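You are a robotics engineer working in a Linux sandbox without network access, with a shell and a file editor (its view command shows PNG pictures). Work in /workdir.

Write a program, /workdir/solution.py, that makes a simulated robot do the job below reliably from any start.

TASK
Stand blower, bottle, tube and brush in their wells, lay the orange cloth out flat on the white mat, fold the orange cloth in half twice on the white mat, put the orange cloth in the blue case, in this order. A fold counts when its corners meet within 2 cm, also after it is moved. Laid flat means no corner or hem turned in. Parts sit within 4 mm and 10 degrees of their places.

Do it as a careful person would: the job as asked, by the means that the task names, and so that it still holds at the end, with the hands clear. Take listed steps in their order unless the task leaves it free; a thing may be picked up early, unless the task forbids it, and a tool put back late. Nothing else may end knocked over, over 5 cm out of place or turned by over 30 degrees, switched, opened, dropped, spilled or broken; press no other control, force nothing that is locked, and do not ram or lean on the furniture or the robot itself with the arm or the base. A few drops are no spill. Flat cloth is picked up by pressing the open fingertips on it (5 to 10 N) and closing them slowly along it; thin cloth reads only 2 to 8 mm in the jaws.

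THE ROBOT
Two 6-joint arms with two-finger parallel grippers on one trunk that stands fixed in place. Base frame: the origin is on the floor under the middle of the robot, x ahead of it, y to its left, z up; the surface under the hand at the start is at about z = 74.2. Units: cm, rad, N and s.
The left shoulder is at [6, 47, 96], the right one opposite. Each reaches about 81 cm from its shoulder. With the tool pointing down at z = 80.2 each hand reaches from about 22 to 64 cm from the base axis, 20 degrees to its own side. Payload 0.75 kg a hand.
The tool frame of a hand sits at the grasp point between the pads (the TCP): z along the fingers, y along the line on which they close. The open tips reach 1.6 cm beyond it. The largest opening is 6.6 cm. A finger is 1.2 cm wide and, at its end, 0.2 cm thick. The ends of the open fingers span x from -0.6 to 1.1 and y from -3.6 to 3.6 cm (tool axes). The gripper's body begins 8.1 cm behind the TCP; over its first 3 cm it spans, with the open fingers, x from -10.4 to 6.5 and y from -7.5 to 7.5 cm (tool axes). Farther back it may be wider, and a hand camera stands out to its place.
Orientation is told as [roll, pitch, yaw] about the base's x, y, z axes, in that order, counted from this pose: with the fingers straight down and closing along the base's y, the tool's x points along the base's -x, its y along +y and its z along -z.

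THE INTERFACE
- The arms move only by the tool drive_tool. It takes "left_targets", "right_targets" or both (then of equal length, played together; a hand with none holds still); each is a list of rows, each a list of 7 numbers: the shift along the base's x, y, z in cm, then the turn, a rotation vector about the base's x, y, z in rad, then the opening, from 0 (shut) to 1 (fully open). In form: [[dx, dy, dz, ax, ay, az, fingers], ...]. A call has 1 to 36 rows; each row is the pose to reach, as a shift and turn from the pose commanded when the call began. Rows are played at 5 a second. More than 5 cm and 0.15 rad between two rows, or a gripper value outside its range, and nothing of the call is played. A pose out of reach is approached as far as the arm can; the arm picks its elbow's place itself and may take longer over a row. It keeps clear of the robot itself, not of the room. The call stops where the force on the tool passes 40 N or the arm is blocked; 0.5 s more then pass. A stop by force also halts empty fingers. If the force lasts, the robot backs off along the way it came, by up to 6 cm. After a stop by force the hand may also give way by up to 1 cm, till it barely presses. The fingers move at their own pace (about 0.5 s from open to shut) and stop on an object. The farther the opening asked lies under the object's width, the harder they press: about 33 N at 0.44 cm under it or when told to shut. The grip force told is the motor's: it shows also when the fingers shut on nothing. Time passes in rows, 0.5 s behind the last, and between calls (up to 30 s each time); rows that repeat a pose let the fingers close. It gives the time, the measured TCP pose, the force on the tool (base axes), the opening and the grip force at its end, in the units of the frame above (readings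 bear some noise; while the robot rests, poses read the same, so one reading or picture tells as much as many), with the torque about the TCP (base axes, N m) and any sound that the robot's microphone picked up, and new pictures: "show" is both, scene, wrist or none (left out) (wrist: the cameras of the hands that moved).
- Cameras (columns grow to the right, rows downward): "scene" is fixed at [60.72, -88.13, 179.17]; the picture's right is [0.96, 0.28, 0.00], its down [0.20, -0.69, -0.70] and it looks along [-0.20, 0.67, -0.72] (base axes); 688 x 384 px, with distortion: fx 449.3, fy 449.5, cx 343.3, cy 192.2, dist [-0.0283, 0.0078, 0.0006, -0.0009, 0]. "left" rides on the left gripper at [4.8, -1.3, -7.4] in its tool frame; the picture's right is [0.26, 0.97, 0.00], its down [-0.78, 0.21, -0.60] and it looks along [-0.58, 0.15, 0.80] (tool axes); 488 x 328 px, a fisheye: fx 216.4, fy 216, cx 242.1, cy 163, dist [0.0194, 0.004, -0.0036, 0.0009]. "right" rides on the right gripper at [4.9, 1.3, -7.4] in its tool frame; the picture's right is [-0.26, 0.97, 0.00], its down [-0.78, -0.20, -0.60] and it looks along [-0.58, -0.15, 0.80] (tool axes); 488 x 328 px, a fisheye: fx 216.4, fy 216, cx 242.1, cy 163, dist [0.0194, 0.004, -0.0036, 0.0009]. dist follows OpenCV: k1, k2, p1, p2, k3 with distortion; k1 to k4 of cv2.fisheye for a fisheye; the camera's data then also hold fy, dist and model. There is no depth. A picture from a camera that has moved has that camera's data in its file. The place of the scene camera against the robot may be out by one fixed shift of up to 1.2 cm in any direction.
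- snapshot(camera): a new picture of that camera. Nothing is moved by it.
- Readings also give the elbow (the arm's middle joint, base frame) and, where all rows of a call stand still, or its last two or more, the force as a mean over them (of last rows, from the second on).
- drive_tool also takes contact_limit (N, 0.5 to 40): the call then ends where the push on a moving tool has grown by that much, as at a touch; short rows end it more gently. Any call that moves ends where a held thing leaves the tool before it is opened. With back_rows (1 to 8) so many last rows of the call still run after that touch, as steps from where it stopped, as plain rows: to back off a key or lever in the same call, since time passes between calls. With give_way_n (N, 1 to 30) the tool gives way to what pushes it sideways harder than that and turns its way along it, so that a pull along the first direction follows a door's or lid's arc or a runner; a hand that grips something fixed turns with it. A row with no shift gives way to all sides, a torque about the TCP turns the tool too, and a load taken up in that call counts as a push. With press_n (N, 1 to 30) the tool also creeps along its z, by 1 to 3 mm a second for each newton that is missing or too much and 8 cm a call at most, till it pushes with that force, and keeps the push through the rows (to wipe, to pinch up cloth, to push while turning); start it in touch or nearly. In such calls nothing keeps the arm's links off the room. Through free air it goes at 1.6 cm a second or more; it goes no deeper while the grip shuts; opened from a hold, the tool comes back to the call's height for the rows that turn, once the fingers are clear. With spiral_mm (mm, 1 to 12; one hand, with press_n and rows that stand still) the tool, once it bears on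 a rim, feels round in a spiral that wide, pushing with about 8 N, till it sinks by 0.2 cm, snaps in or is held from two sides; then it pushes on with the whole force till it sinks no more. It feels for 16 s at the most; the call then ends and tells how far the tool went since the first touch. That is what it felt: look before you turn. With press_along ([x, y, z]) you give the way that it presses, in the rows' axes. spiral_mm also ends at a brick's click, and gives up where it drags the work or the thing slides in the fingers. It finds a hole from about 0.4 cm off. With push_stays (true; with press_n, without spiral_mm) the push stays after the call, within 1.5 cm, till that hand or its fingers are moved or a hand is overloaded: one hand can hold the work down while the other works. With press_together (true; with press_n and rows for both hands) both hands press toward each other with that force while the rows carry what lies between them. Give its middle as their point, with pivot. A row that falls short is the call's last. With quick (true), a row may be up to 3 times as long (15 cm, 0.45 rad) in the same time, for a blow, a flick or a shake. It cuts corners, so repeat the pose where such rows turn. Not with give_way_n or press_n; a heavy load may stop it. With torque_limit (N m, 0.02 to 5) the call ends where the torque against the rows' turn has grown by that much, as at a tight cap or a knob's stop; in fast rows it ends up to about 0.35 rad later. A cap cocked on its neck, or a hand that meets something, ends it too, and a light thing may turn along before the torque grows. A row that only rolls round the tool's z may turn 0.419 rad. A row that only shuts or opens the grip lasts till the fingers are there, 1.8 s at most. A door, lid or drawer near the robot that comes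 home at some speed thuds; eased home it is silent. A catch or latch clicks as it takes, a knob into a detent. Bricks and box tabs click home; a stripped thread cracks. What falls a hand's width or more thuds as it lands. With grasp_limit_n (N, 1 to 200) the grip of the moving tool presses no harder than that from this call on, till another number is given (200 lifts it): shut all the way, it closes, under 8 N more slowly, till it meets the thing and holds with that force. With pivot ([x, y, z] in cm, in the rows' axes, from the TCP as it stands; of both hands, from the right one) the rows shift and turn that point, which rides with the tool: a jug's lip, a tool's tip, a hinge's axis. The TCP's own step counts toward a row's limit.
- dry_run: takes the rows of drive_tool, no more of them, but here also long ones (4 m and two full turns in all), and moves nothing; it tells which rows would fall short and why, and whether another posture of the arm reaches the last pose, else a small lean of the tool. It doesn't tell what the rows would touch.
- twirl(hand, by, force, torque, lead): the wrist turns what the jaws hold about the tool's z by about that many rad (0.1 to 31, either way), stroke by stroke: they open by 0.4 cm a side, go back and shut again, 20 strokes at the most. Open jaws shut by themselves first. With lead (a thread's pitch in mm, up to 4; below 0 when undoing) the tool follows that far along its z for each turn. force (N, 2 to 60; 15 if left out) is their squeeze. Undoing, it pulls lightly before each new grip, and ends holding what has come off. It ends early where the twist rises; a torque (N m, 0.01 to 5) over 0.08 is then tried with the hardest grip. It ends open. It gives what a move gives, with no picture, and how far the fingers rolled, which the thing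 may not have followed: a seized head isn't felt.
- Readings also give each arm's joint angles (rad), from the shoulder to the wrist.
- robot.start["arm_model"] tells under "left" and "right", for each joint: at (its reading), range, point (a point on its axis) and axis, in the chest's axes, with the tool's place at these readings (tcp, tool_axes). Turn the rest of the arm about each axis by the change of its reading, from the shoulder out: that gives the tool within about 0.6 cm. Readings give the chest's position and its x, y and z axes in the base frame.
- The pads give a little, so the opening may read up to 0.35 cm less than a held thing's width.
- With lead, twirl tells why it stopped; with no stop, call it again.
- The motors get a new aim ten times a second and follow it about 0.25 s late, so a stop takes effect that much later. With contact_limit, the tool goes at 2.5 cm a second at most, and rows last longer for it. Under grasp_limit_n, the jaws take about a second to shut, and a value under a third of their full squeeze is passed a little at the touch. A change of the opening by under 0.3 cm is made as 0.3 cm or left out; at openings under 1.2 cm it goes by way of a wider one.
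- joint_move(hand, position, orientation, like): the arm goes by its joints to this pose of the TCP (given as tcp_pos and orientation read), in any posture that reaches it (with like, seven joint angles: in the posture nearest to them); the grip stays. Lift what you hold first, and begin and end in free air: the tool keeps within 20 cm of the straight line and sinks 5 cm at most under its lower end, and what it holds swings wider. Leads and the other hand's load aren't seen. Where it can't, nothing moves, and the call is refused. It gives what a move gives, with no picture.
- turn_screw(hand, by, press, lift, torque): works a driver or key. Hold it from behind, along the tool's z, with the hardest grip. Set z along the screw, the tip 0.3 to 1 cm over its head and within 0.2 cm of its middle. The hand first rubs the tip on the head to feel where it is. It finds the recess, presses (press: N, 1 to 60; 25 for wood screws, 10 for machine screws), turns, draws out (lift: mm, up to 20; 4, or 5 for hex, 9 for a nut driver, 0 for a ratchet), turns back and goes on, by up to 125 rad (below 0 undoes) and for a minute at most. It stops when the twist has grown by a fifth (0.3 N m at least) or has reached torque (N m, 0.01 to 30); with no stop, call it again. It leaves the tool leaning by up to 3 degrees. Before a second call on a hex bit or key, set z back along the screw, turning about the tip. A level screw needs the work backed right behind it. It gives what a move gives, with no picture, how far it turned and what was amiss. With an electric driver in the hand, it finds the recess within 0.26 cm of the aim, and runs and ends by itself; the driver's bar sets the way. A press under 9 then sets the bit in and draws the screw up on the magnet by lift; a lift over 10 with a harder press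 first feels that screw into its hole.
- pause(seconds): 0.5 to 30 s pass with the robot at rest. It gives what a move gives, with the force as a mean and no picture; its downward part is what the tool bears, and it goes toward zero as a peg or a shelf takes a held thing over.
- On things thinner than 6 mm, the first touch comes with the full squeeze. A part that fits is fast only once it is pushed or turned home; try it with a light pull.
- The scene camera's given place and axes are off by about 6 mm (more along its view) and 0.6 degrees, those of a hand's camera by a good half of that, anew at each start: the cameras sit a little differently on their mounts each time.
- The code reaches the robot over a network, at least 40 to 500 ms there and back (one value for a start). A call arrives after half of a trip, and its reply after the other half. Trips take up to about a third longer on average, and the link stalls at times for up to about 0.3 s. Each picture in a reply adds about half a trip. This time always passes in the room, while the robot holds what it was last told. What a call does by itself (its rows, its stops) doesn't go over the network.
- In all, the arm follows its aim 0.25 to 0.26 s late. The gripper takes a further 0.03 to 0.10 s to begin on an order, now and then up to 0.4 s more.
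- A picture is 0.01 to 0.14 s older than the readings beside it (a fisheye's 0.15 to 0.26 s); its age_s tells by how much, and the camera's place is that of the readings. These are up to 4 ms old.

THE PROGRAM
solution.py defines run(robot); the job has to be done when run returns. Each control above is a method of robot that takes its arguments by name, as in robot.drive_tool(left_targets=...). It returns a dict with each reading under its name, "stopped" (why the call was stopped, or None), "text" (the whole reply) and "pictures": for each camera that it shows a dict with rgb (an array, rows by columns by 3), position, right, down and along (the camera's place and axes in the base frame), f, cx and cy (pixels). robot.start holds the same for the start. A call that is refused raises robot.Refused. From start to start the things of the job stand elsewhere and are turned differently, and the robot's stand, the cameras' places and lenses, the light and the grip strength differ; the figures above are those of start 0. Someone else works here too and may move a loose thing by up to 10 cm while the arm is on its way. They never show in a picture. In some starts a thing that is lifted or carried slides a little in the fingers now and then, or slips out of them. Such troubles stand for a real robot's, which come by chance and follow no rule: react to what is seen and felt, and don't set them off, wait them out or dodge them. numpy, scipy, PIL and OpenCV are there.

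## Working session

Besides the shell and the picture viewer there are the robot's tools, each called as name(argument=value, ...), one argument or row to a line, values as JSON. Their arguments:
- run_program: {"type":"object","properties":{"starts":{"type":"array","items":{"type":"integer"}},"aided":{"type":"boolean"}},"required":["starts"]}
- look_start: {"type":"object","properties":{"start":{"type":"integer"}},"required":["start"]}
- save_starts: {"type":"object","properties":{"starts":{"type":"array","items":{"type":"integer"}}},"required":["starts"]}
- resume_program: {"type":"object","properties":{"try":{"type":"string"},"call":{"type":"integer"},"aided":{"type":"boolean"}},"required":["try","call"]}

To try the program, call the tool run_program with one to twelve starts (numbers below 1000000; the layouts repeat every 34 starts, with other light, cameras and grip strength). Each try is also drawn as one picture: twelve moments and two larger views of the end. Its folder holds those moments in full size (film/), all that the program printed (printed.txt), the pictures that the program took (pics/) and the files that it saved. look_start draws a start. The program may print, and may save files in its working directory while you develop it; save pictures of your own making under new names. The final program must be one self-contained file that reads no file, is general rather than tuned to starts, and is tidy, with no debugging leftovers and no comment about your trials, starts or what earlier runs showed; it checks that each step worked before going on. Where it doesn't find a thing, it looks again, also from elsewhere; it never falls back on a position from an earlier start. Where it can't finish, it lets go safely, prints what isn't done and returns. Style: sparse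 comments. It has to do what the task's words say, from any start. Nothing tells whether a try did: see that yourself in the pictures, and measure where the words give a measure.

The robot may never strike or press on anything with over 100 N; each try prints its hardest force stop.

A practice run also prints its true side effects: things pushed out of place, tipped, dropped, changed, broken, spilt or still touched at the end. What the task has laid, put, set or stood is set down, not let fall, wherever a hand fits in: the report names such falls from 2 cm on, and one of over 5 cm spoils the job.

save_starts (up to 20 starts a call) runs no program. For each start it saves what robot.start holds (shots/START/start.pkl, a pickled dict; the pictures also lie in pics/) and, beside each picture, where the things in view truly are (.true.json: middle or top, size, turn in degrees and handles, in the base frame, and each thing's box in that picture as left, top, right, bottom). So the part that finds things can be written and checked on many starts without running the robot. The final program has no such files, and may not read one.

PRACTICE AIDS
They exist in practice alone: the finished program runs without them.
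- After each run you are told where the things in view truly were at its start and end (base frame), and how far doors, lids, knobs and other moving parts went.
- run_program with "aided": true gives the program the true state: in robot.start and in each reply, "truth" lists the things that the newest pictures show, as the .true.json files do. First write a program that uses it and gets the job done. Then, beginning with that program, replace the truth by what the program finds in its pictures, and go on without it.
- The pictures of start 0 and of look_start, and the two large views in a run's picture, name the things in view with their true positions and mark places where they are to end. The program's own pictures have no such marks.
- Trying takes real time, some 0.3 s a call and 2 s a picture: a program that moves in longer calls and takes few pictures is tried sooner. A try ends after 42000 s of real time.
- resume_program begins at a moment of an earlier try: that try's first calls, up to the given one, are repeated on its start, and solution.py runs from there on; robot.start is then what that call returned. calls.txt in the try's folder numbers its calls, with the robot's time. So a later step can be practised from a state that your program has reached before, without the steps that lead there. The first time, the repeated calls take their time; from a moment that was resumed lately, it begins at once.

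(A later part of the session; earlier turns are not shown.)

View /workdir/v/t275.png

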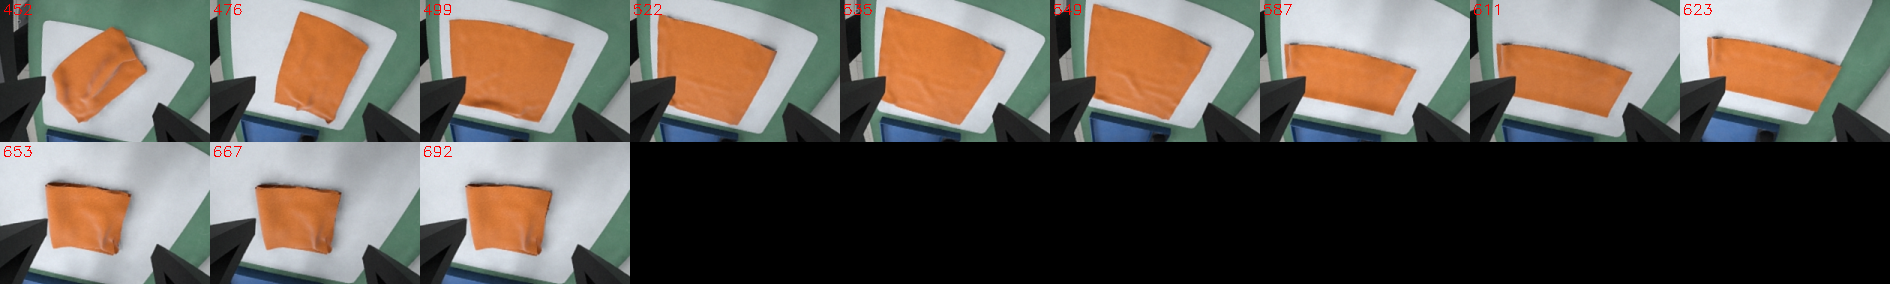

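View /workdir/v/b.png

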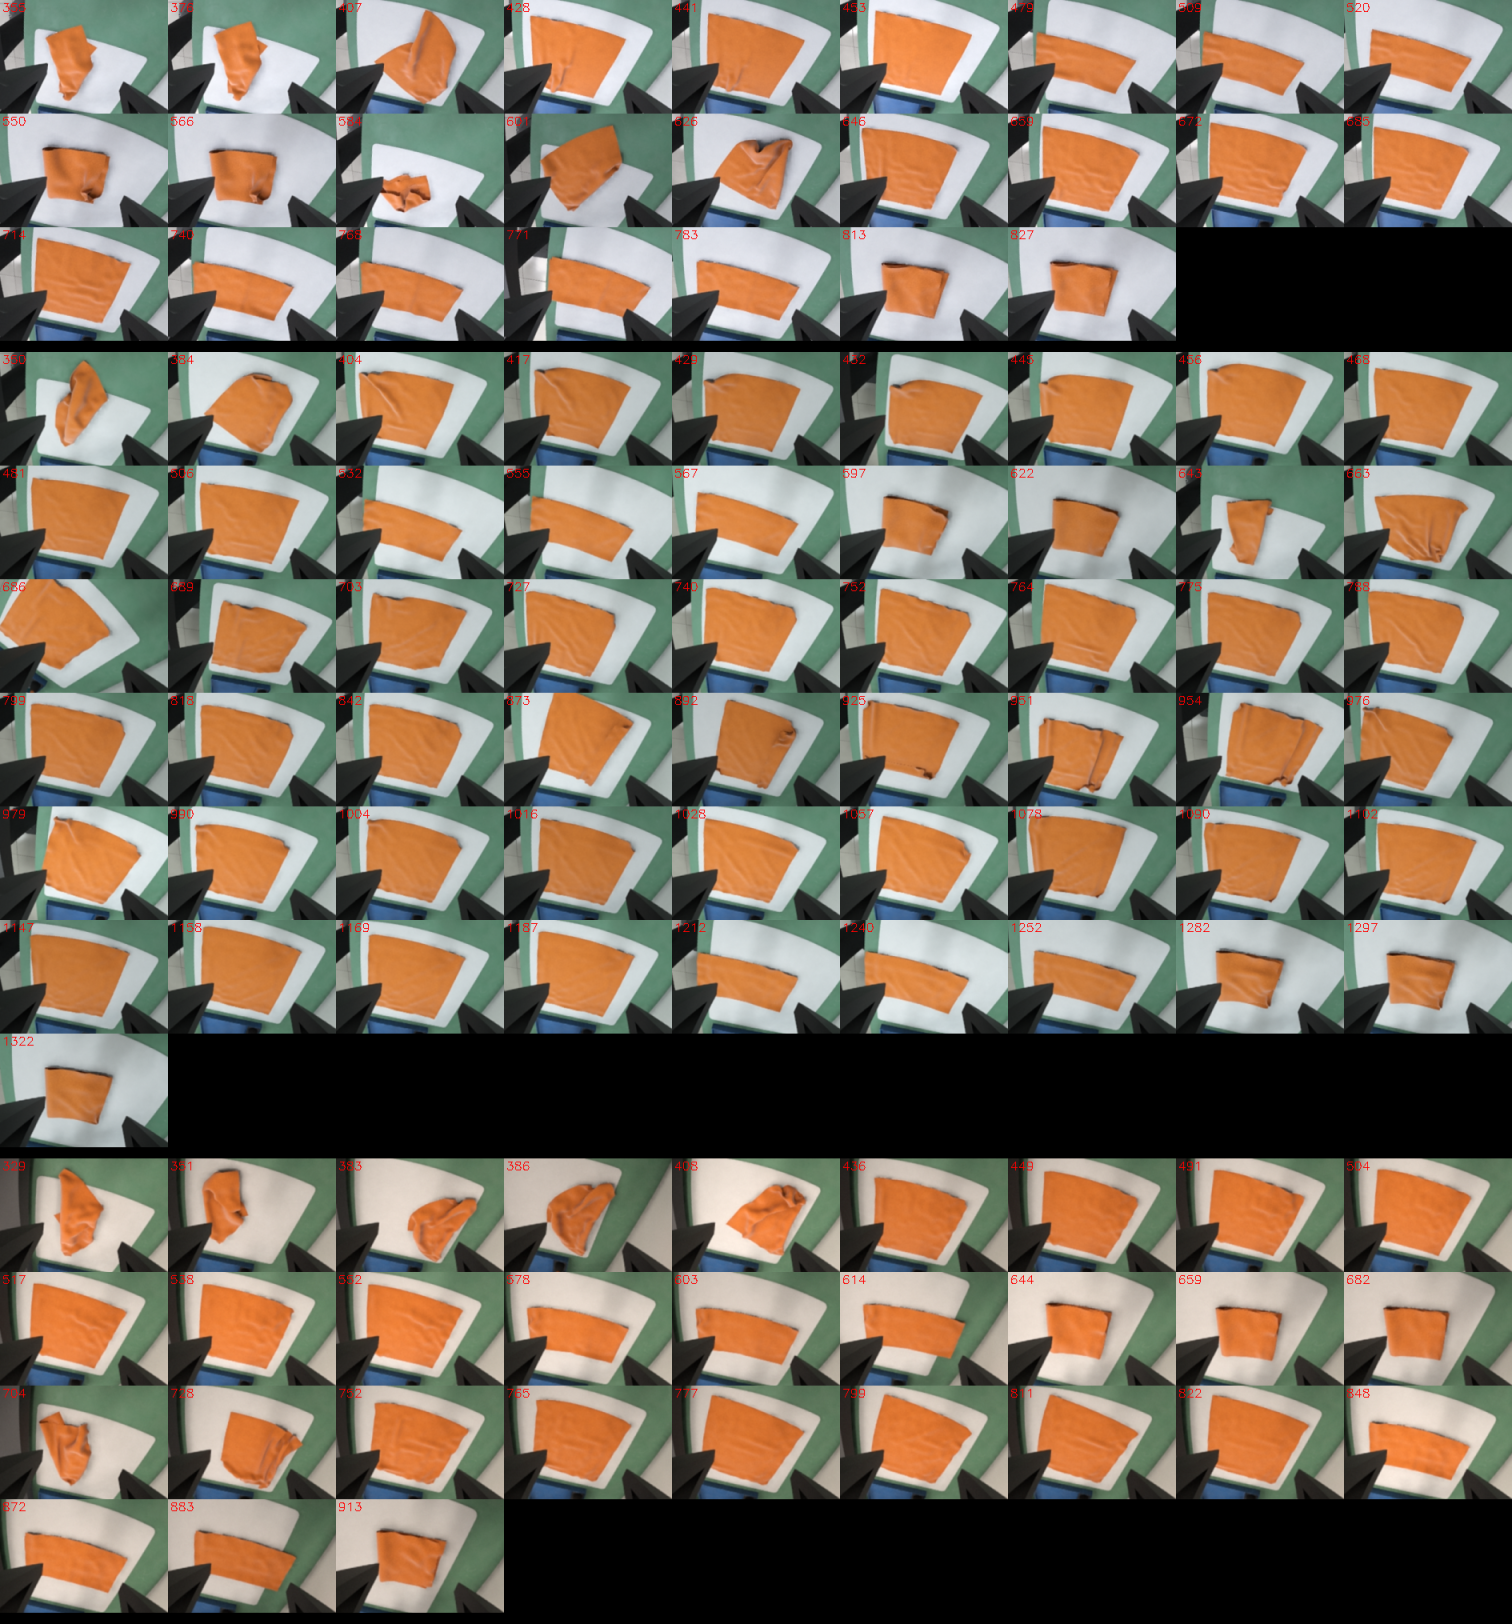

